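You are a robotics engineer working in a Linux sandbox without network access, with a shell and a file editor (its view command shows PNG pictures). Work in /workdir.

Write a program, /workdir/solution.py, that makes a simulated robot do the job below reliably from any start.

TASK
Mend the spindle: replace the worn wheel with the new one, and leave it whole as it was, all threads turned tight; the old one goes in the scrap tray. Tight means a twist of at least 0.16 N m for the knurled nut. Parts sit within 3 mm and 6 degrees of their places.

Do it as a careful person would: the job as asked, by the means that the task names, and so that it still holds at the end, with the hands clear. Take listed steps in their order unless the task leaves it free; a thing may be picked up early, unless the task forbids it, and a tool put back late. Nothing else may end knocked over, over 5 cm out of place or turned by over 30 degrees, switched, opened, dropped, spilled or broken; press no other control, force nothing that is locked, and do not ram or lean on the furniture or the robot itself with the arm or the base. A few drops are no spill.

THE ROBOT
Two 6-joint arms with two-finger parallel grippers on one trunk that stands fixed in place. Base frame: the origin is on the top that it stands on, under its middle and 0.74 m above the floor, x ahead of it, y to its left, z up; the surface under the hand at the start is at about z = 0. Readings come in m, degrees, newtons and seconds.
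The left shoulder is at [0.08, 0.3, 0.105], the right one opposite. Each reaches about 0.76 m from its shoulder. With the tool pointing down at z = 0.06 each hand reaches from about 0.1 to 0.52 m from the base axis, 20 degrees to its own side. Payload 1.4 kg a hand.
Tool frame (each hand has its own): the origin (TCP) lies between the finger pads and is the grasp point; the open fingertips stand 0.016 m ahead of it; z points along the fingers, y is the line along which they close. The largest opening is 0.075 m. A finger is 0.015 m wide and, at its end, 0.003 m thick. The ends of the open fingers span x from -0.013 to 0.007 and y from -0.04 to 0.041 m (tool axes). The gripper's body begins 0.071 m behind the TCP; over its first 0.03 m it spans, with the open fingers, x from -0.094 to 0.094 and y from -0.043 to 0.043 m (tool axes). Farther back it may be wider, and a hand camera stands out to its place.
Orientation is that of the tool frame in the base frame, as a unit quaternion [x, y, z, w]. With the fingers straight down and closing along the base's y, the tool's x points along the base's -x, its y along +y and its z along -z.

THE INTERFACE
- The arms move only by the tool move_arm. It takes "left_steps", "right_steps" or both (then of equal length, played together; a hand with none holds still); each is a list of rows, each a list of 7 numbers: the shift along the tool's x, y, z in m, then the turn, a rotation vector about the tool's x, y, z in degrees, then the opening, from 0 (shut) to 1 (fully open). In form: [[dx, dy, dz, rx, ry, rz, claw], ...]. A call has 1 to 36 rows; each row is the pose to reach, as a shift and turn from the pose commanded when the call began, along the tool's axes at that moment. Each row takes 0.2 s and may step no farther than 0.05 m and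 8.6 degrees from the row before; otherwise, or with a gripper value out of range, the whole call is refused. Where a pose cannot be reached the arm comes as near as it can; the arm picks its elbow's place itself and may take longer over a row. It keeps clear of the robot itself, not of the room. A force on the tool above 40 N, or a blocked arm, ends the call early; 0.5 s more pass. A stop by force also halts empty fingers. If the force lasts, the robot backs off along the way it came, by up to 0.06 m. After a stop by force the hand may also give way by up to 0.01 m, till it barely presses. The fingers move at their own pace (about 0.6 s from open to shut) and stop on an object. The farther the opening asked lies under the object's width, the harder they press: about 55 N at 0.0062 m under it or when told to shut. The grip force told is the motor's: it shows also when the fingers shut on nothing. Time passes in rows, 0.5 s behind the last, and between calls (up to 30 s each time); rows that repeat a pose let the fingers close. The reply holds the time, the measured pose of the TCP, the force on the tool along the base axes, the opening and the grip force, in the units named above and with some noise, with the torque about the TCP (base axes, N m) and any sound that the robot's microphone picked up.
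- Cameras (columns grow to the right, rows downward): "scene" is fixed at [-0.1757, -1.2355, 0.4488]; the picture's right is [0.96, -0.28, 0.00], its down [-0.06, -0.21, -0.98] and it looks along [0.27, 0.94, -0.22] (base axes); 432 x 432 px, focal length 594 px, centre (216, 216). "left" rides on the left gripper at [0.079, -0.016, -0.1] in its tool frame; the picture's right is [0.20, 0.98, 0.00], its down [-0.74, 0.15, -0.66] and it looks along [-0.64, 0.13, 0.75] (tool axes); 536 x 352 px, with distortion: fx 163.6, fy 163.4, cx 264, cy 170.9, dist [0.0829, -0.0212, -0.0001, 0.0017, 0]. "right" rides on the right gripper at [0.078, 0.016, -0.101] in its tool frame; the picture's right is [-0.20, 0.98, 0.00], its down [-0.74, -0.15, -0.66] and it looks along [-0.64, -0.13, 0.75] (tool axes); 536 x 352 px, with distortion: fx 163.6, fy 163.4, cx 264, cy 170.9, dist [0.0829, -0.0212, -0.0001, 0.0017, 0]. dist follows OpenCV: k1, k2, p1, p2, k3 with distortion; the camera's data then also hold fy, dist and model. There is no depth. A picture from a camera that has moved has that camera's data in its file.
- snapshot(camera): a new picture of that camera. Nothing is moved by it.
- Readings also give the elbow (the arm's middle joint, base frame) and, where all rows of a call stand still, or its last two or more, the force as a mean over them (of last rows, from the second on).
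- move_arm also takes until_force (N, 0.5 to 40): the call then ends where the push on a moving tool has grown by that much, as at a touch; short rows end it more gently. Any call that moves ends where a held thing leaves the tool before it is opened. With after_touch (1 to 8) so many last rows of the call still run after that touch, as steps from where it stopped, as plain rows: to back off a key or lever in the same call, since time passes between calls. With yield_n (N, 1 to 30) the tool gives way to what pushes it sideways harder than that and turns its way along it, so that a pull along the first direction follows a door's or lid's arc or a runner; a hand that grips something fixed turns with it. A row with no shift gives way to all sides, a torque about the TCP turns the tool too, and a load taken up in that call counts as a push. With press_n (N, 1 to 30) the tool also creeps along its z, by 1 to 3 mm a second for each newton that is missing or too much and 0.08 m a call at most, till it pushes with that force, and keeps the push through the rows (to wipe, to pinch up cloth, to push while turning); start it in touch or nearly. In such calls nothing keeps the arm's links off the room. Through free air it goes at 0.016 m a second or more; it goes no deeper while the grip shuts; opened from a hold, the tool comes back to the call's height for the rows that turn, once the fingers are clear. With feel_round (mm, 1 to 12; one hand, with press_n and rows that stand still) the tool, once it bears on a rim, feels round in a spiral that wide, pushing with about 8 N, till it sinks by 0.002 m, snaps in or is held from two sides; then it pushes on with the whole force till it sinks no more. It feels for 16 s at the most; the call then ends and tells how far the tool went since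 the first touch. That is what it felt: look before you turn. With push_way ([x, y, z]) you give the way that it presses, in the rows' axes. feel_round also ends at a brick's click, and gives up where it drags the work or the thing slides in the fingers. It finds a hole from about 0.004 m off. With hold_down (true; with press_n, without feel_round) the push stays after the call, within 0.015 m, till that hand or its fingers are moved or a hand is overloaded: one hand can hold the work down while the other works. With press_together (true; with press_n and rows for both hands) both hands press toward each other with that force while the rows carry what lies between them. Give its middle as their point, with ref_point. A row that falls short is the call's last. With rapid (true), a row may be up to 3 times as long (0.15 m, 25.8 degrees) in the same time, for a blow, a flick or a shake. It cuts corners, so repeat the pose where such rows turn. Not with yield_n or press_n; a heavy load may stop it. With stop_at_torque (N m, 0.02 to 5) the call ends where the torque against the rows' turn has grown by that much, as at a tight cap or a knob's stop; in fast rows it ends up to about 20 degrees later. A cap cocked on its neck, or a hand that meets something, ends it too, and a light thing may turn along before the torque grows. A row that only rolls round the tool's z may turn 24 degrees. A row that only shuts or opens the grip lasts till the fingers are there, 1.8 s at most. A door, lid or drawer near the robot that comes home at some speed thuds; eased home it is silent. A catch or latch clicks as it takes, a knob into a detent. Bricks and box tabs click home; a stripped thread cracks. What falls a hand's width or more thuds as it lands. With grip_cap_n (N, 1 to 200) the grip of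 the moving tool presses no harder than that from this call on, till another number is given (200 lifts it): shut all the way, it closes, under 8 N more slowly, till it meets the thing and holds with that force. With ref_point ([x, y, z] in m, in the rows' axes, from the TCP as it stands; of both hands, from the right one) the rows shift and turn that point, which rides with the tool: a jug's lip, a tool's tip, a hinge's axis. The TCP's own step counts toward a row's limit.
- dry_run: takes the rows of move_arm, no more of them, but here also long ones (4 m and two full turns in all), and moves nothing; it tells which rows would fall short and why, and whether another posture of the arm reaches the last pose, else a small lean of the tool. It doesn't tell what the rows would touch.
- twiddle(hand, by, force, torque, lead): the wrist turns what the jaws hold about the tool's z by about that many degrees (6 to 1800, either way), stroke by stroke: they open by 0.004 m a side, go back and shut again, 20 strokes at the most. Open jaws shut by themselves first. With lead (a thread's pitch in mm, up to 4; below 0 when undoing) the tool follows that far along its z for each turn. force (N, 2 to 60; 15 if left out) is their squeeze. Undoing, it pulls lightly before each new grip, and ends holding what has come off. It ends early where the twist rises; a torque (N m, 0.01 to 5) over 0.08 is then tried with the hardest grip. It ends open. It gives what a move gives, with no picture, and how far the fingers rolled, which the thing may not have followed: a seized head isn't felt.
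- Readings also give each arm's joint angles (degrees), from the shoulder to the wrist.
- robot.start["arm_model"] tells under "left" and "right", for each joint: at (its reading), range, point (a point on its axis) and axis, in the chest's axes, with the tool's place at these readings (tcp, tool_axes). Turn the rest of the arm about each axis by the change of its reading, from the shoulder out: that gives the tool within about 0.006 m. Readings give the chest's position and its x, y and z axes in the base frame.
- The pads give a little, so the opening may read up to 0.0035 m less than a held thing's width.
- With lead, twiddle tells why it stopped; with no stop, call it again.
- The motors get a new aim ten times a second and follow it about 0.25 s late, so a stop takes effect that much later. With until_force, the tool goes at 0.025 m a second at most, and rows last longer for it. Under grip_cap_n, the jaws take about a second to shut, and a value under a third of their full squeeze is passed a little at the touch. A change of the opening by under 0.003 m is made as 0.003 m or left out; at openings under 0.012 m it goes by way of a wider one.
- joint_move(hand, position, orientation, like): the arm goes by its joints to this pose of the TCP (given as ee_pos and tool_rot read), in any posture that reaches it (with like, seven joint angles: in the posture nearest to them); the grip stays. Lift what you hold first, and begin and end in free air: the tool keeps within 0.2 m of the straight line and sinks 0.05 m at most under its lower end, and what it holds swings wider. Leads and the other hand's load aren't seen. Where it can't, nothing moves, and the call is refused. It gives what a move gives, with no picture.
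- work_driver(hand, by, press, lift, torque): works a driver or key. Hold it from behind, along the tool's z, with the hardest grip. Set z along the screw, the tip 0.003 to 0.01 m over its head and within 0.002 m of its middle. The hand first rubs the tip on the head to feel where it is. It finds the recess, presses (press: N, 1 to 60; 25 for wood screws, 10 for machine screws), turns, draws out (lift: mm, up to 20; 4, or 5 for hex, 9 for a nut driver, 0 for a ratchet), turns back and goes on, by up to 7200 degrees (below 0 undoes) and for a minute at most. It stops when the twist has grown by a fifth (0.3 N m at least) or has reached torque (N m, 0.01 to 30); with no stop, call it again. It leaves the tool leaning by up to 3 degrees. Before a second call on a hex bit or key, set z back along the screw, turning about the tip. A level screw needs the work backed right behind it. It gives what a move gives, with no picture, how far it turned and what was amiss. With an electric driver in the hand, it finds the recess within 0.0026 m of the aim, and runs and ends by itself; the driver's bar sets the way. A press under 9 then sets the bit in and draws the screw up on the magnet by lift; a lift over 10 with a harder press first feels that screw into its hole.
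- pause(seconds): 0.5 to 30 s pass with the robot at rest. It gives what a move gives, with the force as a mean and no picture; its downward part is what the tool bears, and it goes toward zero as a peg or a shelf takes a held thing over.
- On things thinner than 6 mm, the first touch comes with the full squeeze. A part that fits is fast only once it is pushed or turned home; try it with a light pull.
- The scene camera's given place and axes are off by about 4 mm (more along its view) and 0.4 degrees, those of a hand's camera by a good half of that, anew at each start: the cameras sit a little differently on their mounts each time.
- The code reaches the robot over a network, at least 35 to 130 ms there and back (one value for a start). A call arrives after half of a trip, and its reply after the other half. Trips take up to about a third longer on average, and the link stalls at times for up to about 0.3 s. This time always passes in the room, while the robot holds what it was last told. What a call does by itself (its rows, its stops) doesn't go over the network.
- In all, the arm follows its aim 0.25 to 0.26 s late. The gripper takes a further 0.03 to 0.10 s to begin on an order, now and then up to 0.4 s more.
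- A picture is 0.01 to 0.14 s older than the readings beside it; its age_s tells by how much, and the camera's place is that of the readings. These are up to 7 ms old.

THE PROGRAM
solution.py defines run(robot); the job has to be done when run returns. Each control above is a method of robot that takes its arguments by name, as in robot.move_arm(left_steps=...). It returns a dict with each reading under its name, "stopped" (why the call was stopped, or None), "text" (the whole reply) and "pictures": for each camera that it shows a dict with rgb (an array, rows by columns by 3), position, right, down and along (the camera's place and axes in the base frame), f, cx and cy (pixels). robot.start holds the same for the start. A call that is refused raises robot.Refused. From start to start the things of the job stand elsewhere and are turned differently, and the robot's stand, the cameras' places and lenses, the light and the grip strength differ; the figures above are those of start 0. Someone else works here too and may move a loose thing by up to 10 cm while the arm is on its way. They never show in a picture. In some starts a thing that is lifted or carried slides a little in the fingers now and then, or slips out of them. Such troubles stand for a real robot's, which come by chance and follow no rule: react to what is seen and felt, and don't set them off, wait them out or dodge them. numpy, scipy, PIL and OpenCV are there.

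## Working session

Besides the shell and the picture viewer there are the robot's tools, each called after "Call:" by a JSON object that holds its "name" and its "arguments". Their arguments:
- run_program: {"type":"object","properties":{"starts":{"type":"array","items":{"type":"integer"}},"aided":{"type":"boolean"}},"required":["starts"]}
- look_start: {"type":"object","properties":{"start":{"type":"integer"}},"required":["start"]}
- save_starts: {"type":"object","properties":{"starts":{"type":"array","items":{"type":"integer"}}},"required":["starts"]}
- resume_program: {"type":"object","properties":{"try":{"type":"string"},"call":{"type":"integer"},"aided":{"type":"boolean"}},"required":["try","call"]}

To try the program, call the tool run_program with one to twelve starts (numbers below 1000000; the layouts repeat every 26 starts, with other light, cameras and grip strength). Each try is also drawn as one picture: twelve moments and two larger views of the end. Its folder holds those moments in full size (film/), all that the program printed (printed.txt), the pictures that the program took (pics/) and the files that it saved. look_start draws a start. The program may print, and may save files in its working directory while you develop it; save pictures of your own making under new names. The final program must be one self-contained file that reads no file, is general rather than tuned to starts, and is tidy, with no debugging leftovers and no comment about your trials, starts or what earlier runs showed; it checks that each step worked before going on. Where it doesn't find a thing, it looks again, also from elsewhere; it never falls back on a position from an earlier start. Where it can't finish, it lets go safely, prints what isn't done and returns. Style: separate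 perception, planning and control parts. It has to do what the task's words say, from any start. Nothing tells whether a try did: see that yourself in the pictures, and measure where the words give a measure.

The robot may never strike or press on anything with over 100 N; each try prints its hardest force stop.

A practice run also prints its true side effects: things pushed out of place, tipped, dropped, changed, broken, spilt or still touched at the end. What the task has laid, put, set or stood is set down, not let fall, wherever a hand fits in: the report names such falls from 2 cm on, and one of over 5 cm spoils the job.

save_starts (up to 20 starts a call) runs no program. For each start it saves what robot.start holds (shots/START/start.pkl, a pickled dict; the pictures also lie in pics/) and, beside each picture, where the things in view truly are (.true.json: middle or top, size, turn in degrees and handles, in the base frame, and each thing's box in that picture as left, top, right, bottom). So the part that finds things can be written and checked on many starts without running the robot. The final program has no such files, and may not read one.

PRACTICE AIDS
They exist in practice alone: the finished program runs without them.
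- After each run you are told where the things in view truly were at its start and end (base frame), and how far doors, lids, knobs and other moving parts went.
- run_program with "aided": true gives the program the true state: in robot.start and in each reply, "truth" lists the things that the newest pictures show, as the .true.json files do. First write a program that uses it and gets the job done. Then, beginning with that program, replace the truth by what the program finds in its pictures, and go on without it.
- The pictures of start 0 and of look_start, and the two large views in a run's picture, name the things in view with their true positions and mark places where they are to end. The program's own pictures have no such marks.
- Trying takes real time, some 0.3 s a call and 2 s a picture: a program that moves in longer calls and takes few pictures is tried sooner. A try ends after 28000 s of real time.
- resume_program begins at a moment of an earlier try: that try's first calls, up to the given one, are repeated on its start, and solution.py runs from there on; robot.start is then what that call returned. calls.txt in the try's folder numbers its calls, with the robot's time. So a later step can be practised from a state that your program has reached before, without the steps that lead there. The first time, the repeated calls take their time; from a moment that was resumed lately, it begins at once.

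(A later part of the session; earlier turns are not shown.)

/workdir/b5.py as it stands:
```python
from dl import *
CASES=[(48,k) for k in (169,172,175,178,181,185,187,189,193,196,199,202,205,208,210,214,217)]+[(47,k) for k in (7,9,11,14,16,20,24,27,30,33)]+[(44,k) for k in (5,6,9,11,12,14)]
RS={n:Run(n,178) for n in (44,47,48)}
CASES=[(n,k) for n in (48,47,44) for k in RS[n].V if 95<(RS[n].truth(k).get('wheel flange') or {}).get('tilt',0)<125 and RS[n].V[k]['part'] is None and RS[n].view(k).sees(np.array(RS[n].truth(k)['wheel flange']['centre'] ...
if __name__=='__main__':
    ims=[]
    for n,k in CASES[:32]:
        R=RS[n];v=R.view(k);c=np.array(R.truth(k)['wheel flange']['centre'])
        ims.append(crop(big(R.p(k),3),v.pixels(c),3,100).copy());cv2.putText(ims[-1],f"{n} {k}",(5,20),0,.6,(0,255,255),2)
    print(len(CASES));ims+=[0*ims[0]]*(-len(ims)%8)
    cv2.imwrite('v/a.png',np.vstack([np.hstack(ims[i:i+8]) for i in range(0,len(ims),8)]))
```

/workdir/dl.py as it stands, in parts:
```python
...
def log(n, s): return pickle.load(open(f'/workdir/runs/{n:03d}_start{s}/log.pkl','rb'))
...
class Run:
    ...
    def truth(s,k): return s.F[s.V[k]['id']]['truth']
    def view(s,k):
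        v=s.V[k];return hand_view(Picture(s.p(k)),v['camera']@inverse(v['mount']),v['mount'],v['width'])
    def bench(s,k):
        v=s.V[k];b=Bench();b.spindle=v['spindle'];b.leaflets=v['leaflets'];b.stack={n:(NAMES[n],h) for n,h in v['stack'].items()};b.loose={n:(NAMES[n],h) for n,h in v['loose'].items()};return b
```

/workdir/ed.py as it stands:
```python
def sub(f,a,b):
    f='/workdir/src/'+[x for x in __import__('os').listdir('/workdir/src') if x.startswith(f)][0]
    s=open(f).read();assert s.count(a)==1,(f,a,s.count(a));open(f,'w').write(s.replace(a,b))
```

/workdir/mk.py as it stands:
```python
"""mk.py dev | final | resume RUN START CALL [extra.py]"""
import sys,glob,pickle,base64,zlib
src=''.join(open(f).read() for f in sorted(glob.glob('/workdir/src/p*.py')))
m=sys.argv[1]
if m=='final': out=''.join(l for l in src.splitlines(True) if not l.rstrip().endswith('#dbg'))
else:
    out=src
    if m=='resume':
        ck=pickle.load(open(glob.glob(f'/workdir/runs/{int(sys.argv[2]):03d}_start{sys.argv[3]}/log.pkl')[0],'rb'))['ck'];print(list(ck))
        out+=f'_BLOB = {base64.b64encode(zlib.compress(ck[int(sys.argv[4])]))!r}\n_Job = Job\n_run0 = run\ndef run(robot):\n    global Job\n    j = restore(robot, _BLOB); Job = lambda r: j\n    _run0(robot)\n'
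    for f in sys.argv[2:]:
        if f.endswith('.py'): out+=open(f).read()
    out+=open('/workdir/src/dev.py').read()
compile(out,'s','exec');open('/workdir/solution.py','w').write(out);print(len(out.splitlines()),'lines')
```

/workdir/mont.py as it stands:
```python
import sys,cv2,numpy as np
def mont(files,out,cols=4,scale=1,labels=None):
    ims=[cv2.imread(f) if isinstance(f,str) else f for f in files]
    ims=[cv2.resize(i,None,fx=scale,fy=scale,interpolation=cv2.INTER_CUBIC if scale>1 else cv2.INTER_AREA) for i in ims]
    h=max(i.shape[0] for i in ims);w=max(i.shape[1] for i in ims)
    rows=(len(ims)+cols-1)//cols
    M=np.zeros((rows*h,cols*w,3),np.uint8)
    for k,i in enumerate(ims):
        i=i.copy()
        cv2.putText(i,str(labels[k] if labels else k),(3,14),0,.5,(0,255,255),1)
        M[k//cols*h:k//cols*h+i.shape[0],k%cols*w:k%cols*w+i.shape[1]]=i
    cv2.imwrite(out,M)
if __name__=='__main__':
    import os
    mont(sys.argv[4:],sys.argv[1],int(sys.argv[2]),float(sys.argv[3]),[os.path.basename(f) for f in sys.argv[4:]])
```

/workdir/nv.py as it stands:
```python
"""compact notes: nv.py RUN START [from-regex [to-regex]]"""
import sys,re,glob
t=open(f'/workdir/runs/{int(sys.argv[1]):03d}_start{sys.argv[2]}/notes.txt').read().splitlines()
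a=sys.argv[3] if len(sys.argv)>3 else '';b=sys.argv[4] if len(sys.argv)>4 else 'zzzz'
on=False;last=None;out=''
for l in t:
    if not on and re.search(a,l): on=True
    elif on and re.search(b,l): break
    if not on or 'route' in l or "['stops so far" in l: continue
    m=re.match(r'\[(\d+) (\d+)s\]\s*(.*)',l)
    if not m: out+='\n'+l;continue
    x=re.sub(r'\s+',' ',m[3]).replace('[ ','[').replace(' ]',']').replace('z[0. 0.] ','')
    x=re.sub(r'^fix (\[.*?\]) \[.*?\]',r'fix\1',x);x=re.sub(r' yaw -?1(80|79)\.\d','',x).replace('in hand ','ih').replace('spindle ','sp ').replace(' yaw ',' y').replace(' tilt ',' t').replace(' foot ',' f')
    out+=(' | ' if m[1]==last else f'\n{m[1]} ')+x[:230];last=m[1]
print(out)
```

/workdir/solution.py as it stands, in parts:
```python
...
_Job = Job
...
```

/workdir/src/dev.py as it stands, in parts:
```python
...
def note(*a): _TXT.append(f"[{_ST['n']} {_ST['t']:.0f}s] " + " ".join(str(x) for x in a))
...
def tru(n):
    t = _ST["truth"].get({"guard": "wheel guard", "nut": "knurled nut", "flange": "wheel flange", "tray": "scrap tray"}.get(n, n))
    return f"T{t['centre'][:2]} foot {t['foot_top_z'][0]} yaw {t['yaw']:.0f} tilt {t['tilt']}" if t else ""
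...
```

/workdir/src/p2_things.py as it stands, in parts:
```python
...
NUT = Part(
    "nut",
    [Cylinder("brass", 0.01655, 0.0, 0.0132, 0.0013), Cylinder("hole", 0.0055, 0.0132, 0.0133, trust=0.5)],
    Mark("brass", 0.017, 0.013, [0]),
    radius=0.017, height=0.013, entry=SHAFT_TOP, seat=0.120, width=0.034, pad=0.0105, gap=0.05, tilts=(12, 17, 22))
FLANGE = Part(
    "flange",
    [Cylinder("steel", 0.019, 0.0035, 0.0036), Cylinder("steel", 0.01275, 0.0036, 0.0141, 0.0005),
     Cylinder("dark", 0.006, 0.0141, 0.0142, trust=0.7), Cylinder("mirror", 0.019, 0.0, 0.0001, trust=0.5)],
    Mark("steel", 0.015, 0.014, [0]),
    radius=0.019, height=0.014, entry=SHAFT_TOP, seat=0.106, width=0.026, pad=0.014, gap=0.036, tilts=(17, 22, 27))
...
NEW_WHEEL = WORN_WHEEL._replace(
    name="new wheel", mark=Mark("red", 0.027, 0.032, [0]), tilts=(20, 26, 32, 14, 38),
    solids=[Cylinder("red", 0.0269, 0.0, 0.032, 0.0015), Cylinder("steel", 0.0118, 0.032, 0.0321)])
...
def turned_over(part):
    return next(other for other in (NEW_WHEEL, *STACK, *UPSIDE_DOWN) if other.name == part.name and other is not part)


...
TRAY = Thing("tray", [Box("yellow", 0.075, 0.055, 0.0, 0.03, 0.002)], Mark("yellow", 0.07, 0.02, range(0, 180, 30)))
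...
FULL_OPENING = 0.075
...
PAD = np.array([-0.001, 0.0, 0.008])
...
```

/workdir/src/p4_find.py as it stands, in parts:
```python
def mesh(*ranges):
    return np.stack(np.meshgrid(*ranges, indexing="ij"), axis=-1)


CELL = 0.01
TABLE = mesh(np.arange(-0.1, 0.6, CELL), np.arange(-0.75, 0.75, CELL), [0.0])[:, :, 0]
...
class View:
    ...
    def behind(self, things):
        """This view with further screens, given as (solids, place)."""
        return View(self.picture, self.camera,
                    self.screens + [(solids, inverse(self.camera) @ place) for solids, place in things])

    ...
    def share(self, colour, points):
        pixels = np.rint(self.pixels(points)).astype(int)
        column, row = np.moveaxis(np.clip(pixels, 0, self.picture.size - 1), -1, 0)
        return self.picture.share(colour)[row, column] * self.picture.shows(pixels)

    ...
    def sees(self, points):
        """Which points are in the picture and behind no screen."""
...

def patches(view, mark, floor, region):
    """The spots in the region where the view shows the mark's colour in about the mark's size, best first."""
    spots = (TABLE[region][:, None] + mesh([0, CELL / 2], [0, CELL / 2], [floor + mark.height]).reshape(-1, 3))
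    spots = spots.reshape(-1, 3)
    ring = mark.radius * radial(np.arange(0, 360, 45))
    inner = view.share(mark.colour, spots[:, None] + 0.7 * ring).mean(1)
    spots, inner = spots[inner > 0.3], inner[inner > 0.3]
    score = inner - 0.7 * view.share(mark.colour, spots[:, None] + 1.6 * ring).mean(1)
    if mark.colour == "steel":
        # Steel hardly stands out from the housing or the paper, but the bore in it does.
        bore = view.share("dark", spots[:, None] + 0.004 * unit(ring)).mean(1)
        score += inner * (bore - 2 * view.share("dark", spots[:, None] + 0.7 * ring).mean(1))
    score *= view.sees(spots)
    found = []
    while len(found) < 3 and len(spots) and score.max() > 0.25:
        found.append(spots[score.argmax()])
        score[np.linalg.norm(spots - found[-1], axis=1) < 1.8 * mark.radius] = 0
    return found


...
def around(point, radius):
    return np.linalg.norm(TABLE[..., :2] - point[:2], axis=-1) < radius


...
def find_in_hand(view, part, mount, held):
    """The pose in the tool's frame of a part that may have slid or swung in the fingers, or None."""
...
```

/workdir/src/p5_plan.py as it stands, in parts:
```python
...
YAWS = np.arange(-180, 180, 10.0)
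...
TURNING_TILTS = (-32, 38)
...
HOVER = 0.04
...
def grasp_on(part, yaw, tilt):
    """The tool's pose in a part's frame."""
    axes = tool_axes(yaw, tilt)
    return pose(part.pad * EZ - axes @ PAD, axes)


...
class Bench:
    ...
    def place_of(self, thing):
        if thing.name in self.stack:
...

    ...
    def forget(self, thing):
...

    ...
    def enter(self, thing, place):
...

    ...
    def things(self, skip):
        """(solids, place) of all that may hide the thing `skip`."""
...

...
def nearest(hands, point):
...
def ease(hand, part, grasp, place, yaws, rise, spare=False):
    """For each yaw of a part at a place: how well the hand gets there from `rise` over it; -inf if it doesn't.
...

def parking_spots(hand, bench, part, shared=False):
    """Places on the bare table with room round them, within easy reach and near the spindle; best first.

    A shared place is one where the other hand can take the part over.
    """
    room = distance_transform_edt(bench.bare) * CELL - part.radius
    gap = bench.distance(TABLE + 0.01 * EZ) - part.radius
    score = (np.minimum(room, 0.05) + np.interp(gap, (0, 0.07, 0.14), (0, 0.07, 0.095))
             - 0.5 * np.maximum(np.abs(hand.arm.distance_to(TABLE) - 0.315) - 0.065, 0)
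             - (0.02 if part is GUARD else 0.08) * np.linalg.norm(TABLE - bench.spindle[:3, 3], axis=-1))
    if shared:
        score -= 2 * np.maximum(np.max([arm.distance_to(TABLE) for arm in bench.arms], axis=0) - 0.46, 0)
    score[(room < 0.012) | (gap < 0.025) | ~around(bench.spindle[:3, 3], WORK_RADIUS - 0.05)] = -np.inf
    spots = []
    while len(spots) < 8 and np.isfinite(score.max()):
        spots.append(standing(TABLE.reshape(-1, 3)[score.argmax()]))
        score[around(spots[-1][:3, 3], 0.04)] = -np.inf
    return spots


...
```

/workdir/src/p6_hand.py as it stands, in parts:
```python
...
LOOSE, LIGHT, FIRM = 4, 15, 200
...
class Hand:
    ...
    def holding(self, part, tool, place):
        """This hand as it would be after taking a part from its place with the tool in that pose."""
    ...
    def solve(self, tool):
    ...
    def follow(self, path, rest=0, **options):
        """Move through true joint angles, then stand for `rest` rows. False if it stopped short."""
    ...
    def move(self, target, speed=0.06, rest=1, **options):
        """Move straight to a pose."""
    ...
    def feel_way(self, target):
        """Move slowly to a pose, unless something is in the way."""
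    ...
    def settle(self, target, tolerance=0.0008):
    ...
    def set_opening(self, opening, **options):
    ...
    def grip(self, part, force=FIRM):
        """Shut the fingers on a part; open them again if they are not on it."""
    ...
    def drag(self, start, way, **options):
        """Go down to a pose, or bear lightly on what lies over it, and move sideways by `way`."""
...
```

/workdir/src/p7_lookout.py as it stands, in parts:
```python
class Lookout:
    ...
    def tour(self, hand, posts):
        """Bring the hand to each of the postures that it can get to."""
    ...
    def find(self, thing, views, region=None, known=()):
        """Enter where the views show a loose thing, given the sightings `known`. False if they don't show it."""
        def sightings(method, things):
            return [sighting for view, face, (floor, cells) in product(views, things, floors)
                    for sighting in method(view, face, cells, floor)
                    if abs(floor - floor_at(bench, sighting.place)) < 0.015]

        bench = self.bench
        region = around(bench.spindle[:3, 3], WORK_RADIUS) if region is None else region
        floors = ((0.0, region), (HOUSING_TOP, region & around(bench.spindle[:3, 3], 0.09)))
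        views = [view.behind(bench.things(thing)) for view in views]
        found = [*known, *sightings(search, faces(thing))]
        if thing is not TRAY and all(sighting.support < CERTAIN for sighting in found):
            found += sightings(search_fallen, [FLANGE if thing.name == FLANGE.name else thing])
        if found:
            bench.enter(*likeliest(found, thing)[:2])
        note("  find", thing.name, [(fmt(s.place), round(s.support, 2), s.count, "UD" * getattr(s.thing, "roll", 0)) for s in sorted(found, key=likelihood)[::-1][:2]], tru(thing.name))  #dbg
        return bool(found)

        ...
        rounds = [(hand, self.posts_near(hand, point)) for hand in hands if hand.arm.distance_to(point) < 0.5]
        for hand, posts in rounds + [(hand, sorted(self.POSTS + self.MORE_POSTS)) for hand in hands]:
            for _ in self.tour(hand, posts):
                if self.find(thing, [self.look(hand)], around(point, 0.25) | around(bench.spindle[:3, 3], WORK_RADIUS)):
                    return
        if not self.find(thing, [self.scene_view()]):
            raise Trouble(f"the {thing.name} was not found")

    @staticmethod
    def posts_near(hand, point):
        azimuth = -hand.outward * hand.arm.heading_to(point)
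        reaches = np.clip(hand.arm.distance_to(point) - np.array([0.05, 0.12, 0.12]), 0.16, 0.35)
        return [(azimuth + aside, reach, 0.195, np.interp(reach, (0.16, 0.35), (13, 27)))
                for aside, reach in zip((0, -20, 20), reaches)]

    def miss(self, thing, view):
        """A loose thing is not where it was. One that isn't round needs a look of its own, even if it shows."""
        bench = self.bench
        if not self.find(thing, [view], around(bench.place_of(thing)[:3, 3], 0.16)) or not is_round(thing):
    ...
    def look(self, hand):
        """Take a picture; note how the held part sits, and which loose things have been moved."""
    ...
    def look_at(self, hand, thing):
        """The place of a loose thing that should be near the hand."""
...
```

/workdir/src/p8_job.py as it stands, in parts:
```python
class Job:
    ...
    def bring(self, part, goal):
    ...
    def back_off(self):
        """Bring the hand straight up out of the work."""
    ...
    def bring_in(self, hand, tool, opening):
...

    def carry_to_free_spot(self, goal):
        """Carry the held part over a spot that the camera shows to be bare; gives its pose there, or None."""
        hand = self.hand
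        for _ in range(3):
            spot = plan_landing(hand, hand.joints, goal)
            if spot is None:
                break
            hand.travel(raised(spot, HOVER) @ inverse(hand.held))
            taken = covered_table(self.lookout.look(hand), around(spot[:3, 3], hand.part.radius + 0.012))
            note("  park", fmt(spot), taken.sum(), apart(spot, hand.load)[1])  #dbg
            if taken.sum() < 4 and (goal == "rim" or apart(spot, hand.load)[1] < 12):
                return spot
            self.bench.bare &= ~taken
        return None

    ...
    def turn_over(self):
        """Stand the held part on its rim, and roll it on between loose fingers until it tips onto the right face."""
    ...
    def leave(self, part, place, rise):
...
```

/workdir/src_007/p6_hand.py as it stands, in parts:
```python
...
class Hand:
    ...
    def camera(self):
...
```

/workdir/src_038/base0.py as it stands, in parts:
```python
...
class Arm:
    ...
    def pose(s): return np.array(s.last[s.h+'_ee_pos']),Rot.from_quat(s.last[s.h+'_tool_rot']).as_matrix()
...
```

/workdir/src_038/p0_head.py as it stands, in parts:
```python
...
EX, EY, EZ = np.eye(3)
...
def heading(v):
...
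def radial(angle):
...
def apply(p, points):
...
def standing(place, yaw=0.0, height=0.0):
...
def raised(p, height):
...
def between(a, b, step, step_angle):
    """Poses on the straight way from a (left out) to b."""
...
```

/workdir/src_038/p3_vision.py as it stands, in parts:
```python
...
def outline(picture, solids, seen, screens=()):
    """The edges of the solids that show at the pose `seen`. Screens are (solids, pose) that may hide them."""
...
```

```bash
cd /workdir && python3 nv.py 49 178 | grep -v "resync" | grep "TEST\|ROLLED\|TR\|EXTRA\|Error\|park" | cut -c1-220
```

```text
0 TEST make flange UD
10 ih[(0.48, 48)] | park [240. -486.9 18.7] z[-0. 56.2] y-90.0 0 0.4873577599437866
17 ROLLED 0.0259 [243. -434.5 18.3] z[0.1 -43.7] y87.8 [0.1, -0.7, 3.5] T[0.252, -0.449] f-0.007 y98 t123
20 find flange [] T[0.249, -0.449] f-0.009 y116 t120 | look at flange [237.1 -446.5 16.9] y0.0 [(0.24, 23), (0.49, 33)] T[0.249, -0.449] f-0.009 y116 t120 | find flange [] T[0.249, -0.449] f-0.009 y116 t120 | TR the flan
21 TEST right it 38
34 look at flange [236.9 -472.7 2.1] y100.1 [(0.22, 25), (0.19, 20)] T[0.249, -0.449] f-0.009 y116 t120 | find flange [] T[0.249, -0.449] f-0.009 y116 t120 | TR the flange does not lie as it did | TEST right it 38
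82 find flange [] T[0.249, -0.449] f-0.009 y116 t120 | look at flange [236.7 -171.5 63.] y158.9 [(0.0, 0), (0.0, 0)] T[0.249, -0.449] f-0.009 y116 t120 | find flange [] T[0.249, -0.449] f-0.009 y116 t120 | TR the flange 
127 find flange [] T[0.249, -0.449] f-0.009 y116 t120 | TR the flange was not found | TEST right it 38
180 find flange [] T[0.249, -0.449] f-0.009 y116 t120 | TR the flange was not found
233 find flange [] T[0.249, -0.449] f-0.009 y116 t120 | TR the flange was not found | TEST make flange UD
```

```bash
cd /workdir && export OMP_NUM_THREADS=1 && python3 nv.py 49 178 | grep "find flange \[(" | cut -c1-200; sed -i 's/^RS=.*/RS={n:Run(n,178) for n in (44,47,48,49)}/; s/for n in (48,47,44) for k/for n in (49,48,47,44) for k/' b5.py && python3 b5.py
```

```text
31 find flange [('[236.3 -458.3 23.] z[6.4 49.9] y100.1', 0.75, 43, '')] T[0.249, -0.449] f-0.009 y116 t120
78 find flange [('[236.7 -171.5 77.6] z[43.7 -5.8] y158.9', 0.79, 27, '')] T[0.249, -0.449] f-0.009 y116 t120
104
```

View /workdir/v/a.png

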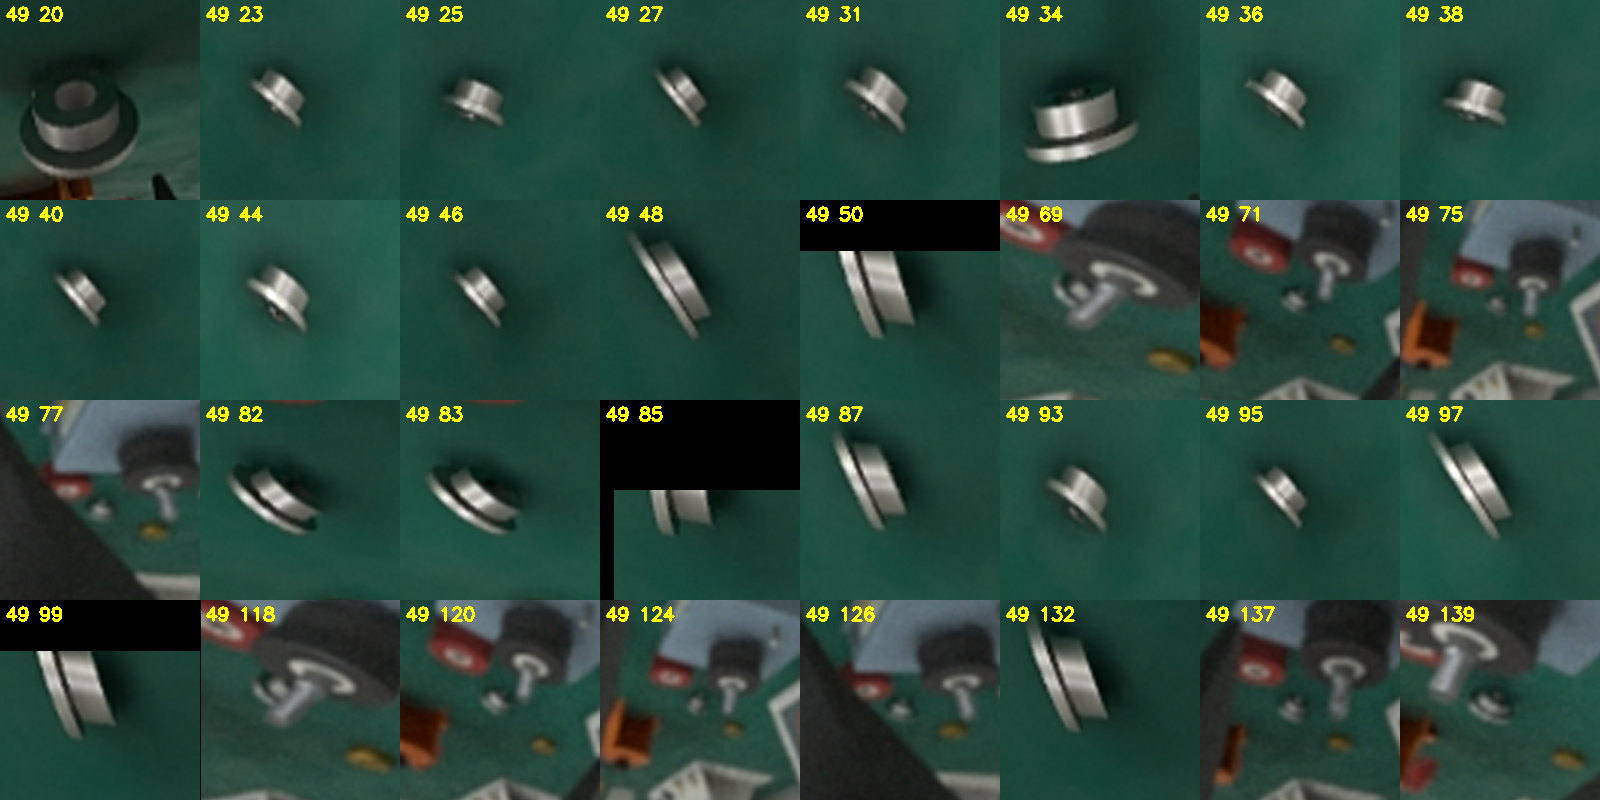

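```bash
cd /workdir && export OMP_NUM_THREADS=1 && cat > b8.py <<'E'
from b5 import *
ck=pickle.loads(log(43,178)['ck'][178]);bare=ck['bare']
def glimpse(view, part, region):
    size = 0.8 * part.radius
    spots = TABLE[region] + size * EZ
    ring = radial(np.arange(0, 360, 30))
    disc = np.concatenate([r * size * ring for r in (0.2, 0.5, 0.8)])
    inner = view.share(part.mark.colour, spots[:, None] + disc).mean(1)
    outer = view.share("table", spots[:, None] + 2.2 * size * ring).mean(1)
    score = inner * (outer > 0.55) * view.sees(spots)
    k=score.argmax()
    return spots[k],score[k],outer[k]
for n,k in CASES:
    if n==44: continue
    R=RS[n];b=R.bench(k);v=R.view(k).behind(b.things(FLANGE));t=R.truth(k)['wheel flange'];c=np.array(t['centre'])
    d=np.linalg.norm(c-v.camera[:3,3])
    if d>.3: continue
    near=around(v.camera[:3,3],.25)
    p,s,o=glimpse(v,FLANGE,bare&near&around(c,.04)) if (bare&near&around(c,.04)).any() else (c,0,0);q,s2,o2=glimpse(v,FLANGE,bare&near&~around(c,.05))
    print(n,k,round(d,2),((p-c)*1e3).round()[:2],round(s,2),round(o,2),'| other',q[:2],round(s2,2))
E
python3 b8.py
```

```text
49 20 0.16 [ -9. -21.] 0.94 0.57 | other [ 0.34 -0.41] 0.56
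49 34 0.17 [ -9. -11.] 0.9 1.0 | other [ 0.1  -0.39] 0.52
48 169 0.16 [ -9. -33.] 0.94 0.58 | other [ 0.27 -0.46] 1.0
48 175 0.17 [  1. -13.] 0.94 0.83 | other [ 0.33 -0.4 ] 0.81
48 181 0.18 [-9. -3.] 0.78 0.75 | other [ 0.34 -0.4 ] 0.92
48 187 0.16 [ 11. -23.] 1.0 0.83 | other [ 0.32 -0.39] 0.87
48 190 0.18 [  1. -13.] 0.89 0.83 | other [ 0.34 -0.4 ] 0.94
48 193 0.16 [  1. -33.] 1.0 0.83 | other [ 0.26 -0.46] 0.83
48 199 0.16 [  1. -23.] 0.99 0.75 | other [ 0.33 -0.4 ] 0.75
48 205 0.16 [  1. -33.] 1.0 0.83 | other [ 0.33 -0.4 ] 0.83
48 211 0.17 [ -9. -13.] 0.89 0.92 | other [ 0.34 -0.4 ] 0.99
48 214 0.15 [  1. -13.] 0.92 0.61 | other [ 0.32 -0.35] 0.44
47 11 0.28 [ 9. -3.] 0.87 0.75 | other [0.36 0.08] 1.0
47 14 0.19 [-1.  7.] 0.91 0.69 | other [ 0.24 -0.08] 0.97
47 16 0.29 [ 9. -3.] 0.94 0.75 | other [0.35 0.08] 0.53
47 20 0.17 [9. 7.] 0.91 0.83 | other [ 0.24 -0.08] 0.79
47 24 0.3 [ 9. -3.] 0.92 0.75 | other [0.36 0.1 ] 0.53
47 27 0.17 [9. 7.] 0.78 0.57 | other [0.09 0.21] 1.0
47 30 0.29 [9. 7.] 0.93 0.83 | other [0.36 0.1 ] 0.5
47 33 0.2 [ 29. -23.] 1.0 0.65 | other [0.29 0.07] 0.94
```

```bash
cd /workdir && export OMP_NUM_THREADS=1 && cat > b8.py <<'E'
from b5 import *
ck=pickle.loads(log(43,178)['ck'][178]);bare=ck['bare']
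def glimpse(view, part, region):
    spots = fine_spots(region, 0.9 * part.radius)
    ring = part.radius * radial(np.arange(0, 360, 20))
    inner = view.share(part.mark.colour, spots[:, None] + np.vstack([size * ring for size in (0.2, 0.5, 0.8, 1.1)])).mean(1)
    outer = view.share("table", spots[:, None] + 2 * ring).mean(1)
    score = inner * (outer > 0.9) * view.sees(spots)
    k=score.argmax()
    return spots[k],score[k],outer[k]
def fine_spots(region,h): return (TABLE[region][:, None] + mesh([0, CELL / 2], [0, CELL / 2], [h]).reshape(-1, 3)).reshape(-1,3)
for n,k in CASES:
    if n==44: continue
    R=RS[n];b=R.bench(k);v=R.view(k).behind(b.things(FLANGE));t=R.truth(k)['wheel flange'];c=np.array(t['centre'])
    d=np.linalg.norm((c-v.camera[:3,3])[:2])/v.camera[2,3]
    if v.camera[2,3]<.2 or d>1.3: continue
    near=around(v.camera[:3,3],1.3*v.camera[2,3])
    p,s,o=glimpse(v,FLANGE,bare&near&around(c,.04)) if (bare&near&around(c,.04)).any() else (c,0,0);q,s2,o2=glimpse(v,FLANGE,bare&near&~around(c,.05))
    print(n,k,round(d,2),((p-c)*1e3).round()[:2],round(s,2),round(o,2),'| other',q[:2],round(s2,2))
E
python3 b8.py
```

```text
49 23 0.59 [-14.  -1.] 0.55 1.0 | other [ 0.325 -0.57 ] 0.07
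49 25 0.62 [-19.  -1.] 0.54 1.0 | other [ 0.205 -0.465] 0.03
49 27 0.68 [-9. -6.] 0.58 1.0 | other [ 0.21  -0.555] 0.03
49 31 0.49 [-14.  -1.] 0.55 1.0 | other [ 0.345 -0.565] 0.08
49 36 0.57 [-14.  -1.] 0.57 1.0 | other [ 0.345 -0.545] 0.06
49 38 0.63 [-14.  -1.] 0.54 1.0 | other [ 0.265 -0.54 ] 0.03
49 40 0.67 [-14.  -1.] 0.55 1.0 | other [ 0.205 -0.455] 0.03
49 44 0.49 [-14.  -1.] 0.56 1.0 | other [ 0.33 -0.57] 0.09
49 46 0.61 [-9. -1.] 0.54 1.0 | other [ 0.205 -0.455] 0.02
49 48 0.63 [-4. -6.] 0.56 1.0 | other [ 0.34  -0.555] 0.03
49 50 0.82 [26. -6.] 0.07 0.94 | other [-0.06 -0.57] 0.0
49 85 0.88 [-39.  -1.] 0.0 0.11 | other [-0.06 -0.57] 0.0
49 87 0.8 [-9. -6.] 0.57 1.0 | other [ 0.345 -0.545] 0.02
49 93 0.49 [-14.  -1.] 0.57 1.0 | other [ 0.335 -0.565] 0.06
49 95 0.61 [-14.  -1.] 0.57 1.0 | other [ 0.205 -0.455] 0.03
49 97 0.63 [-4. -6.] 0.58 1.0 | other [ 0.35 -0.55] 0.05
49 99 0.82 [26. -6.] 0.07 0.94 | other [-0.06 -0.57] 0.0
49 132 0.83 [-4. -1.] 0.54 1.0 | other [ 0.335 -0.55 ] 0.01
49 146 0.49 [-9. -6.] 0.55 1.0 | other [ 0.33 -0.57] 0.05
49 148 0.61 [-4. -6.] 0.56 1.0 | other [ 0.205 -0.455] 0.03
49 150 0.63 [-4. -6.] 0.56 1.0 | other [ 0.34 -0.56] 0.04
49 152 0.82 [26. -6.] 0.06 0.94 | other [-0.06 -0.57] 0.0
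49 185 0.82 [-4. -6.] 0.53 1.0 | other [ 0.345 -0.54 ] 0.01
49 199 0.48 [-14.  -1.] 0.54 1.0 | other [ 0.335 -0.565] 0.05
49 201 0.61 [-9. -1.] 0.54 1.0 | other [ 0.205 -0.455] 0.02
49 203 0.63 [-4. -6.] 0.53 1.0 | other [ 0.345 -0.56 ] 0.03
49 205 0.82 [26. -1.] 0.04 0.92 | other [-0.06 -0.58] 0.0
48 172 0.58 [-19.  -8.] 0.73 1.0 | other [ 0.34 -0.56] 0.06
48 178 0.57 [-9. -3.] 0.71 1.0 | other [ 0.335 -0.565] 0.07
48 184 0.57 [-14.  -8.] 0.69 1.0 | other [ 0.345 -0.545] 0.07
48 196 0.59 [-9. -3.] 0.7 1.0 | other [ 0.345 -0.545] 0.06
48 202 0.59 [-14.  -3.] 0.7 1.0 | other [ 0.345 -0.55 ] 0.07
48 208 0.58 [-19.  -8.] 0.7 1.0 | other [ 0.335 -0.555] 0.05
48 217 0.58 [-14.  -8.] 0.71 1.0 | other [ 0.345 -0.54 ] 0.03
47 11 0.48 [-31. -23.] 0.0 0.22 | other [-0.05 -0.07] 0.0
47 14 0.1 [-31. -23.] 0.0 0.16 | other [-0.01  0.06] 0.0
47 16 0.59 [-31. -23.] 0.0 0.22 | other [ 0.295 -0.04 ] 0.04
47 24 0.59 [-31. -23.] 0.0 0.22 | other [ 0.3   -0.045] 0.04
47 30 0.58 [-31. -23.] 0.0 0.22 | other [ 0.295 -0.04 ] 0.03
```

```bash
cd /workdir && export OMP_NUM_THREADS=1 && cat > /tmp/e.py <<'E'
import sys; sys.path.insert(0,'/workdir')
from ed import sub
sub('p4','''def patches(view, mark, floor, region):
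    """The spots in the region where the view shows the mark's colour in about the mark's size, best first."""
    spots = (TABLE[region][:, None] + mesh([0, CELL / 2], [0, CELL / 2], [floor + mark.height]).reshape(-1, 3))
    spots = spots.reshape(-1, 3)
''','''def spots_over(region, height):
    return (TABLE[region][:, None] + mesh([0, CELL / 2], [0, CELL / 2], [height]).reshape(-1, 3)).reshape(-1, 3)


def lone_patch(view, part, region):
    """Where, below the camera, something of a round part's colour has only the table round it; or None."""
    spots = spots_over(region & around(view.camera[:3, 3], view.camera[2, 3]), 0.9 * part.radius)
    rings = np.multiply.outer((0.2, 0.5, 0.8, 1.1, 2.0), part.radius * radial(np.arange(0, 360, 20)))
    alone = view.share("table", spots[:, None] + rings[-1]).mean(1) > 0.9
    score = alone * view.share(part.mark.colour, spots[:, None] + np.vstack(rings[:-1])).mean(1)
    return spots[score.argmax()] if score.max(initial=0) > 0.35 else None


def patches(view, mark, floor, region):
    """The spots in the region where the view shows the mark's colour in about the mark's size, best first."""
    spots = spots_over(region, floor + mark.height)
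''')
sub('p5','''def parking_spots(hand, bench, part, shared=False):
''','''def plan_topple(hand, part, spot):
    """The tool's pose round a part at that spot, and one that leans less; or None."""
    wide = part._replace(gap=FULL_OPENING, pad=spot[2] + 0.005)
    grasps = grasp_on(wide, 0, 30), raised(grasp_on(wide, 0, 3), 0.005)
    scores = sum(ease(hand, wide, grasp, standing(spot), YAWS, HOVER) for grasp in grasps)
    return standing(spot, YAWS[scores.argmax()]) @ np.array(grasps) if np.isfinite(scores.max()) else None


def parking_spots(hand, bench, part, shared=False):
''')
sub('p7','''    @staticmethod
    def posts_near(hand, point):
''','''    def glimpse(self, hand, part):
        """Where a lost part's colour shows on table that was bare, or None."""
        for _ in self.tour(hand, self.posts_near(hand, self.bench.lost[part.name])):
            spot = lone_patch(self.look(hand), part, self.bench.bare)
            if spot is not None:
                return spot
        return None

    @staticmethod
    def posts_near(hand, point):
''')
sub('p8','''        bench = self.bench
        for thing in (TRAY, part) if goal == "tray" else (part,):
''','''        bench = self.bench
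        if part is FLANGE and part.name in bench.lost and bench.setbacks % 3 == 2:
            self.topple(part)
        for thing in (TRAY, part) if goal == "tray" else (part,):
''')
sub('p8','''    def carry_to_free_spot(self, goal):
''','''    def topple(self, part):
        """A shiny part that leans mirrors the table, which hides its outline. Pinch it and let it tip over."""
        hand = nearest(self.hands, self.bench.lost[part.name])[0]
        spot = self.lookout.glimpse(hand, part)
        tools = None if spot is None else plan_topple(hand, part, spot)
        note("TOPPLE", spot, tools is not None, tru(part.name))  #dbg
        if tools is not None:
            self.bring_in(hand, raised(tools[0], HOVER), FULL_OPENING)
            hand.feel_way(tools[0])
            hand.set_opening(0.0, grip_cap_n=LIGHT)
            hand.move(tools[1])
            hand.set_opening(FULL_OPENING)
            hand.move(raised(tools[0], HOVER))
            self.bench.lost[part.name] = spot

    def carry_to_free_spot(self, goal):
''')
E
python3 /tmp/e.py
cat > x_flip.py <<'E'
def _one(s):
    def safe(f, *a):
        try: f(*a)
        except Trouble as t: note("TR", t); s.back_off()
    def spoil(how):
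        P = FLANGE._replace(roll=1)
        s.bench.enter(P, s.bench.place_of(FLANGE))
        h, tool = _bg(s.hands, s.bench, P, "rim", TURNING_TILTS, 0.4); pl = s.bench.place_of(FLANGE)
        s.bench.enter(FLANGE, pl)
        s.bring_in(h, raised(tool, .04), P.gap); m = (s.lookout.look_at(h, FLANGE) - pl)[:3, 3]; h.settle(raised(pose(m) @ tool, .035)); h.feel_way(pose(m) @ tool); h.settle(pose(m) @ tool); h.grip(P, 4)
        h.held = h.holding(P, tool, pl).held; h.part = P; s.bench.forget(FLANGE); h.move(raised(h.now, .04))
        if how: return s.turn_over()
        spot = s.carry_to_free_spot("rim"); h.move(raised(h.now, -.04)); h.move(pose(0.008 * radial(heading(spot[:3, 2])) - .004 * EZ) @ h.now, .02)
        s.leave(turned_over(P), standing(apply(h.now, PAD)), HOVER)
    _bg = best_grasp
    for t, how in ((38, 1), (-32, 0), (38, 0), (-32, 0)):
        globals()["best_grasp"] = lambda hands, bench, part, goal, tilts, least: _bg(hands, bench, part, goal, (t,) if tilts is TURNING_TILTS else tilts, least)
        note("TEST make flange UD"); safe(spoil, how)
        note("TEST right it", t)
        s.bring(FLANGE, "table")
_Job.mend = _one
E
python3 mk.py resume 43 178 178 x_flip.py
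```

```text
[24, 46, 156, 178, 200, 237, 265, 389]
2280 lines
```

Call:
{"name": "resume_program", "arguments": {"try": "043_start178", "call": 178, "aided": true}}

```text
start 178: the program ran to its end; ended at 1114 s after 357 calls; force stops 0; side effects: none; picture: runs/050_start178/film.png
truly, at the start (base frame, m): new wheel middle [0.183, -0.359, 0.016], turned -45.0 degrees; wheel flange middle [0.2, -0.17, 0.113], turned -90.0 degrees; wheel guard middle [0.2, -0.17, 0.117], turned -90.0 degrees; worn wheel middle [0.2, -0.17, 0.09], turned -90.0 degrees; scrap top [0.183, 0.056, 0.004], turned -91.0 degrees; leaflet middle [0.446, -0.204, 0.133], turned -90.0 degrees; scrap tray middle [0.183, 0.056, 0.015], turned -91.0 degrees; tumbler lid middle [0.22, 0.565, 0.011], turned -90.0 degrees
truly, at the end (base frame, m): new wheel middle [0.183, -0.359, 0.016], turned -45.0 degrees; wheel flange middle [0.25, -0.474, 0.007], turned 108.0 degrees; wheel guard middle [0.182, -0.592, 0.053], turned 160.0 degrees; knurled nut middle [0.35, -0.554, 0.007], turned -127.0 degrees; worn wheel middle [0.2, -0.17, 0.09], turned -90.0 degrees; scrap top [0.183, 0.056, 0.004], turned -91.0 degrees; guide pillar middle [0.099, -0.695, 0.053], turned -90.0 degrees; guide pillar middle [0.051, -0.695, 0.053], turned -90.0 degrees; leaflet middle [0.446, -0.204, 0.133], turned -90.0 degrees; die bush middle [0.18, -0.75, 0.011], turned -90.0 degrees; die spring middle [0.245, -0.765, 0.015], turned -90.0 degrees; punch middle [0.051, -0.74, 0.034], turned -90.0 degrees; white tool block middle [0.075, -0.77, 0.013], turned -90.0 degrees; scrap tray middle [0.183, 0.056, 0.015], turned -91.0 degrees
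Trouble: the flange was not found.
Trouble: the flange was not found.
The new wheel is on, the nut is tight, the guard is back and the worn wheel lies in the scrap tray.
```

```bash
cd /workdir && python3 nv.py 50 178 | grep -v "resync" | grep "TEST\|ROLLED\|TR\|EXTRA\|Error\|TOPP\|took" | sed 's/look at flange \[[^]]*\]//; s/find flange \[.*\] T/find T/; s/ih\[[^]]*\] | //' | cut -c1-200
```

```text
0 TEST make flange UD
19 ROLLED 0.0259 [241.8 -433.5 18.1] z[-0.2 -43.6] y87.9 [-1.4, -1.3, 2.5] T[0.251, -0.448] f-0.006 y93 t126
22  y-0.0 [(0.3, 29), (0.74, 75)] T[0.251, -0.437] f0.0 y90 t180 | TR the flange does not lie as it did
23 TEST right it 38 | STEP flange table
33 took right 0.0367 [6.4 -0.1 18.] z[-35.3 0.] T[0.248, -0.436] f0.037 y89 t179
42 ROLLED 0.0367 [193.1 -482.5 18.5] z[35.4 -0.9] y0.3 [2.5, -0.8, 3.2] T[0.212, -0.48] f-0.003 y-154 t58
56 took right 0.0248 [3.8 -0.2 22.4] z[-16.8 0.] T[0.194, -0.479] f0.035 y-166 t1
68  y-50.1 [(0.8, 87), (0.57, 31)] T[0.248, -0.476] f0.0 y-166 t0 | TEST make flange UD
78 EXTRA ['stopped in row 6 (right hand): the held thing left the tool; the commanded pose is now the measured one'] | STOP right stopped in row 6 (right hand): the held thing left the tool; the comma
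81 TEST right it -32 | STEP flange table
93 took right 0.0248 [3.4 -0.1 22.8] z[-16.8 0.] T[0.242, -0.464] f0.034 y-162 t2
105  y-50.0 [(0.8, 87), (0.56, 30)] T[0.25, -0.476] f0.0 y-163 t0 | TEST make flange UD
121  y-0.0 [(0.19, 21), (0.37, 30)] T[0.247, -0.459] f-0.009 y67 t119 | find T[0.247, -0.459] f-0.009 y67 t119 | TR the flange does not lie as it did
122 TEST right it 38 | STEP flange table
166 find T[0.247, -0.459] f-0.009 y67 t119 | TROUBLE the flange was not found | STEP flange table
211 find T[0.247, -0.459] f-0.009 y67 t119 | TROUBLE the flange was not found | STEP flange table
214 TOPPLE [0.23 -0.46 0.0171] True T[0.247, -0.459] f-0.009 y67 t119
219 EXTRA ['stopped in row 6 (right hand): the held thing left the tool; the commanded pose is now the measured one'] | STOP right stopped in row 6 (right hand): the held thing left the tool; the comm
235 took right 0.0374 [6.9 -0. 18.] z[-35.2 0.] T[0.243, -0.448] f0.037 y85 t180
244 ROLLED 0.0367 [196. -485.5 19.7] z[35.9 -1.2] y0.2 [3.6, -1.0, 3.6] T[0.214, -0.484] f-0.002 y-157 t57
259 took right 0.0248 [3.7 -0.2 22.6] z[-16.8 0.] T[0.199, -0.481] f0.034 y-170 t1
271  y-49.8 [(0.81, 89), (0.56, 30)] T[0.249, -0.476] f0.0 y-170 t0 | TEST make flange UD
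287  y0.0 [(0.23, 24), (0.81, 66)] T[0.256, -0.452] f0.0 y60 t180 | TR the flange does not lie as it did
288 TEST right it -32 | STEP flange table
300 SLID [-8.4 -0. 19.9] z[30.4 0.] -> [-4.8 0.2 18.] z[20.6 1.] | took right 0.0371 [-4.8 0.2 18.] z[20.6 1.] T[0.254, -0.447] f0.037 y59 t179
320 SLID [-8.4 0. 19.9] z[30.4 0.] -> [-8.8 0. 15.4] z[42.9 2.2] | took right 0.0374 [-8.8 0. 15.4] z[42.9 2.2] T[0.253, -0.481] f0.035 y176 t179
329 ROLLED 0.036 [246.4 -398.2 17.9] z[16.2 -39.9] y110.6 [0.8, -1.9, 2.7] T[0.258, -0.404] f-0.002 y127 t15
343 took right 0.0248 [3.9 -0.2 22.6] z[-16.8 0.] T[0.257, -0.403] f0.035 y128 t1
```

```bash
cd /workdir && python3 nv.py 50 178 | grep "^3[0-3][0-9] " | cut -c1-260; python3 - <<'E'
import sys; sys.path.insert(0,'/workdir')
from dl import *
L=log(50,178)
for e in L['log']:
    if 302<=e['n']<=310 or 36<=e['n']<=43:
        t={t['name']:t for t in e['r'].get('truth',[])}.get('wheel flange')
        print(e['n'],e['name'],len(e['kw'].get('right_steps',[])),e['r'].get('right_ee_pos'),e['r'].get('right_wrist_force'),e['r'].get('right_gripper_force'),t and (t['centre'],t['tilt']))
E
```

```text
300 ih[(0.47, 64), (0.66, 75)] | SLID [-8.4 -0. 19.9] z[30.4 0.] -> [-4.8 0.2 18.] z[20.6 1.] | took right 0.0371 [-4.8 0.2 18.] z[20.6 1.] T[0.254, -0.447] f0.037 y59 t179
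302 ih[(0.45, 64), (0.47, 66)] | park [240. -480. 0.] z[-0. -0.] y-50.0 0 0.8731828735497379
306 down -0.002 [242.2 -484. 2.4] z[-0.6 0.8] y-50.1 [2.0, 0.1, 2.4]
310 look at flange [242.4 -485.8 0.3] y-50.1 [(0.89, 90), (0.86, 139)] T[0.255, -0.484] f0.0 y176 t180 | STEP flange table
313 look at flange [245.8 -487.1 -0.2] y-50.1 [(1.0, 93), (0.97, 168)] T[0.255, -0.484] f0.0 y176 t180
316 look at flange [246.9 -486. -0.6] y-50.1 [(0.7, 99), (0.66, 114)] T[0.255, -0.484] f0.0 y176 t180 | find flange [('[247.1 -486.1 5.8] y0.0', 0.67, 115, ''), ('[246.9 -486. -0.6] y0.0', 0.7, 99, 'UD')] T[0.255, -0.484] f0.0 y176 t180
320 ih[(0.49, 65), (0.68, 75)] | SLID [-8.4 0. 19.9] z[30.4 0.] -> [-8.8 0. 15.4] z[42.9 2.2] | took right 0.0374 [-8.8 0. 15.4] z[42.9 2.2] T[0.253, -0.481] f0.035 y176 t179
322 ih[(0.44, 60)] | park [262.4 -446.5 20.2] z[-19.5 53.6] y110.0 0 0.7946062347857464
329 ROLLED 0.036 [246.4 -398.2 17.9] z[16.2 -39.9] y110.6 [0.8, -1.9, 2.7] T[0.258, -0.404] f-0.002 y127 t15
332 look at flange [250.9 -407.9 0.4] y-0.0 [(0.97, 120), (0.41, 50)] T[0.259, -0.403] f0.0 y128 t0 | STEP flange table
335 look at flange [248.8 -407.4 -0.9] y-0.0 [(0.82, 90), (0.57, 32)] T[0.259, -0.403] f0.0 y128 t0
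339 look at flange [249.1 -406.8 -1.2] y-0.0 [(0.96, 65), (0.5, 34)] T[0.259, -0.403] f0.0 y128 t0
36 move_arm 3 [0.2462, -0.4912, 0.0724] [-0.9, 0.3, 0.7] 7.8 ([0.264, -0.476, 0.052], 105)
37 move_arm 2 [0.2472, -0.4908, 0.0715] [-1.1, 0.6, -0.6] 7.0 ([0.265, -0.476, 0.051], 105)
38 move_arm 3 [0.247, -0.4916, 0.0721] [-0.9, 1.0, -0.9] 6.9 ([0.265, -0.476, 0.052], 105)
39 move_arm 3 [0.2472, -0.4914, 0.0721] [0.1, 0.5, 0.0] 7.0 ([0.265, -0.477, 0.052], 105)
40 move_arm 3 [0.2466, -0.4912, 0.0491] [-0.1, 0.7, 0.0] 6.8 ([0.265, -0.476, 0.029], 105)
41 move_arm 23 [0.1874, -0.4992, 0.0301] [2.5, -0.8, 3.2] 4.3 ([0.212, -0.48, 0.02], 58)
42 snapshot 0 None None None ([0.212, -0.48, 0.02], 58)
43 move_arm 1 [0.1869, -0.5029, 0.0313] [2.1, -2.1, 5.0] 0.0 ([0.197, -0.48, 0.007], 0)
302 snapshot 0 None None None ([0.254, -0.482, 0.042], 166)
303 move_arm 4 [0.2497, -0.4913, 0.0237] [0.2, 0.5, -0.3] 7.0 ([0.254, -0.482, 0.011], 166)
304 move_arm 1 [0.2499, -0.4919, 0.0218] [-0.4, -1.5, 1.9] 6.6 ([0.254, -0.483, 0.01], 168)
305 move_arm 1 [0.2509, -0.4935, 0.0193] [2.3, -2.6, 1.7] 6.0 ([0.255, -0.484, 0.008], 177)
306 move_arm 1 [0.2502, -0.4938, 0.018] [2.0, 0.1, 2.4] 4.4 ([0.255, -0.484, 0.007], 179)
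307 move_arm 1 [0.2502, -0.4937, 0.0181] [0.0, 0.9, 3.0] 4.6 ([0.255, -0.484, 0.007], 179)
308 move_arm 1 [0.2484, -0.4916, 0.0172] [-0.7, 0.1, 0.0] 0.1 ([0.255, -0.484, 0.007], 180)
309 move_arm 5 [0.2475, -0.4905, 0.0542] [0.2, 0.0, -0.6] 0.2 ([0.255, -0.484, 0.007], 180)
310 snapshot 0 None None None ([0.255, -0.484, 0.007], 180)
```

```bash
cd /workdir && export OMP_NUM_THREADS=1 && cat > /tmp/e.py <<'E'
import sys; sys.path.insert(0,'/workdir')
from ed import sub
sub('p6','''    def drag(self, start, way, **options):
        """Go down to a pose, or bear lightly on what lies over it, and move sideways by `way`."""
''','''    def drag(self, start, *shifts, **options):
        """Go down to a pose, or bear lightly on what lies over it, and move slowly through these shifts from it."""
''')
sub('p6','''        self.follow([self.solve(step) for step in between(start, pose(way) @ start, 0.003, 6)], 1, **options)
''','''        path = [start]
        for shift in shifts:
            path += between(path[-1], pose(shift) @ start, 0.003, 6)
        self.follow([self.solve(step) for step in path], 1, **options)
''')
sub('p8','''        high, low = apply(spot, part.pad * EZ)[2] + 0.005, max(0.005, -part.roll * part.pad - 0.003)
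        hand.drag(pose((high - apply(hand.now, PAD)[2]) * EZ - 0.02 * ahead) @ hand.now,
                  (low - high) * EZ + 0.06 * ahead, grip_cap_n=1.5)
''','''        high, low = apply(spot, part.pad * EZ)[2] + 0.005, max(0.004, -part.roll * part.pad - 0.003)
        start, down = pose((high - apply(hand.now, PAD)[2]) * EZ - 0.025 * ahead) @ hand.now, (low - high) * EZ
        hand.drag(start, down + 0.04 * ahead, down + 0.07 * ahead, grip_cap_n=LOOSE / 3)
''')
sub('p7','''            held = find_in_hand(view, hand.part, hand.mount, hand.held)
''','''            held = None if hand.part.roll else find_in_hand(view, hand.part, hand.mount, hand.held)
''')
E
python3 /tmp/e.py
cat > x_flip.py <<'E'
def _one(s):
    def safe(f, *a):
        try: f(*a)
        except Trouble as t: note("TR", t); s.back_off()
    def spoil(F, how):
        P = F._replace(roll=1)
        s.bench.enter(P, s.bench.place_of(F))
        h, tool = _bg(s.hands, s.bench, P, "rim", TURNING_TILTS, -9); pl = s.bench.place_of(F)
        s.bench.enter(F, pl)
        s.bring_in(h, raised(tool, .04), P.gap); m = (s.lookout.look_at(h, F) - pl)[:3, 3]; h.settle(raised(pose(m) @ tool, .035)); h.feel_way(pose(m) @ tool); h.settle(pose(m) @ tool); h.grip(P, 4 if how else 30)
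        h.held = h.holding(P, tool, pl).held; h.part = P; s.bench.forget(F); h.move(raised(h.now, .04))
        if how: return s.turn_over()
        spot = s.carry_to_free_spot("rim"); h.move(raised(h.now, -.04))
        s.leave(F, standing(apply(h.now, PAD)), HOVER)
    _bg = best_grasp
    for F, t, how in ((FLANGE, 38, 1), (NUT, 38, 0), (NEW_WHEEL, 38, 0), (NUT, 38, 2), (NUT, -32, 2), (FLANGE, -32, 1)):
        globals()["best_grasp"] = lambda hands, bench, part, goal, tilts, least: _bg(hands, bench, part, goal, (t,) if tilts is TURNING_TILTS else tilts, least)
        note("TEST spoil", F.name, how)
        if how == 2: s.bench.enter(turned_over(F), s.bench.place_of(F))
        else: safe(spoil, F, how)
        note("TEST right it", t, tru(F.name))
        s.bring(F, "table")
_Job.mend = _one
E
python3 mk.py resume 43 178 178 x_flip.py
```

```text
[24, 46, 156, 178, 200, 237, 265, 389]
2285 lines
```

Call:
{"name": "resume_program", "arguments": {"try": "043_start178", "call": 178, "aided": true}}

```text
start 178: the program ran to its end; ended at 1114 s after 327 calls; force stops 0; side effects: none; picture: runs/051_start178/film.png
truly, at the start (base frame, m): new wheel middle [0.183, -0.359, 0.016], turned -45.0 degrees; wheel flange middle [0.2, -0.17, 0.113], turned -90.0 degrees; wheel guard middle [0.2, -0.17, 0.117], turned -90.0 degrees; worn wheel middle [0.2, -0.17, 0.09], turned -90.0 degrees; scrap top [0.183, 0.056, 0.004], turned -91.0 degrees; leaflet middle [0.446, -0.204, 0.133], turned -90.0 degrees; scrap tray middle [0.183, 0.056, 0.015], turned -91.0 degrees; tumbler lid middle [0.22, 0.565, 0.011], turned -90.0 degrees
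truly, at the end (base frame, m): new wheel middle [0.247, -0.366, 0.016], turned -78.0 degrees; wheel flange middle [0.225, -0.458, 0.015], turned 102.0 degrees; wheel guard middle [0.182, -0.592, 0.053], turned 160.0 degrees; knurled nut middle [0.369, -0.536, 0.007], turned 105.0 degrees; worn wheel middle [0.2, -0.17, 0.09], turned -90.0 degrees; lid knob middle [0.15, 0.42, 0.01], turned -90.0 degrees; tumbler lid middle [0.22, 0.565, 0.011], turned -90.0 degrees; thick washer middle [0.035, 0.485, 0.017], turned -90.0 degrees; coil spring middle [0.035, 0.53, 0.027], turned -90.0 degrees; guide pillar middle [0.099, -0.695, 0.053], turned -90.0 degrees; spring board middle [0.035, 0.525, 0.01], turned -90.0 degrees; guide pillar middle [0.051, -0.695, 0.053], turned -90.0 degrees; leaflet middle [0.446, -0.204, 0.133], turned -90.0 degrees; punch middle [0.051, -0.74, 0.034], turned -90.0 degrees; white tool block middle [0.075, -0.77, 0.013], turned -90.0 degrees; scrap tray middle [0.183, 0.056, 0.015], turned -91.0 degrees
Trouble: the nut slipped out of the fingers.
Trouble: the right arm finds no free way.
Trouble: the right arm finds no free way.
Trouble: the right arm finds no free way.
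Trouble: the right arm finds no free way.
Trouble: the right arm finds no free way.
Trouble: the right arm finds no free way.
Trouble: the right arm finds no free way.
Trouble: the right arm finds no free way.
Trouble: the right arm finds no free way.
Trouble: the right arm finds no free way.
Trouble: the right arm finds no free way.
Trouble: the right arm finds no free way.
Stopped: the flange could not be brought to the table.
Not done: worn wheel to the tray, new wheel to the spindle, flange to the spindle, nut to the spindle, guard to the spindle.
While withdrawing: the right arm finds no free way.
```

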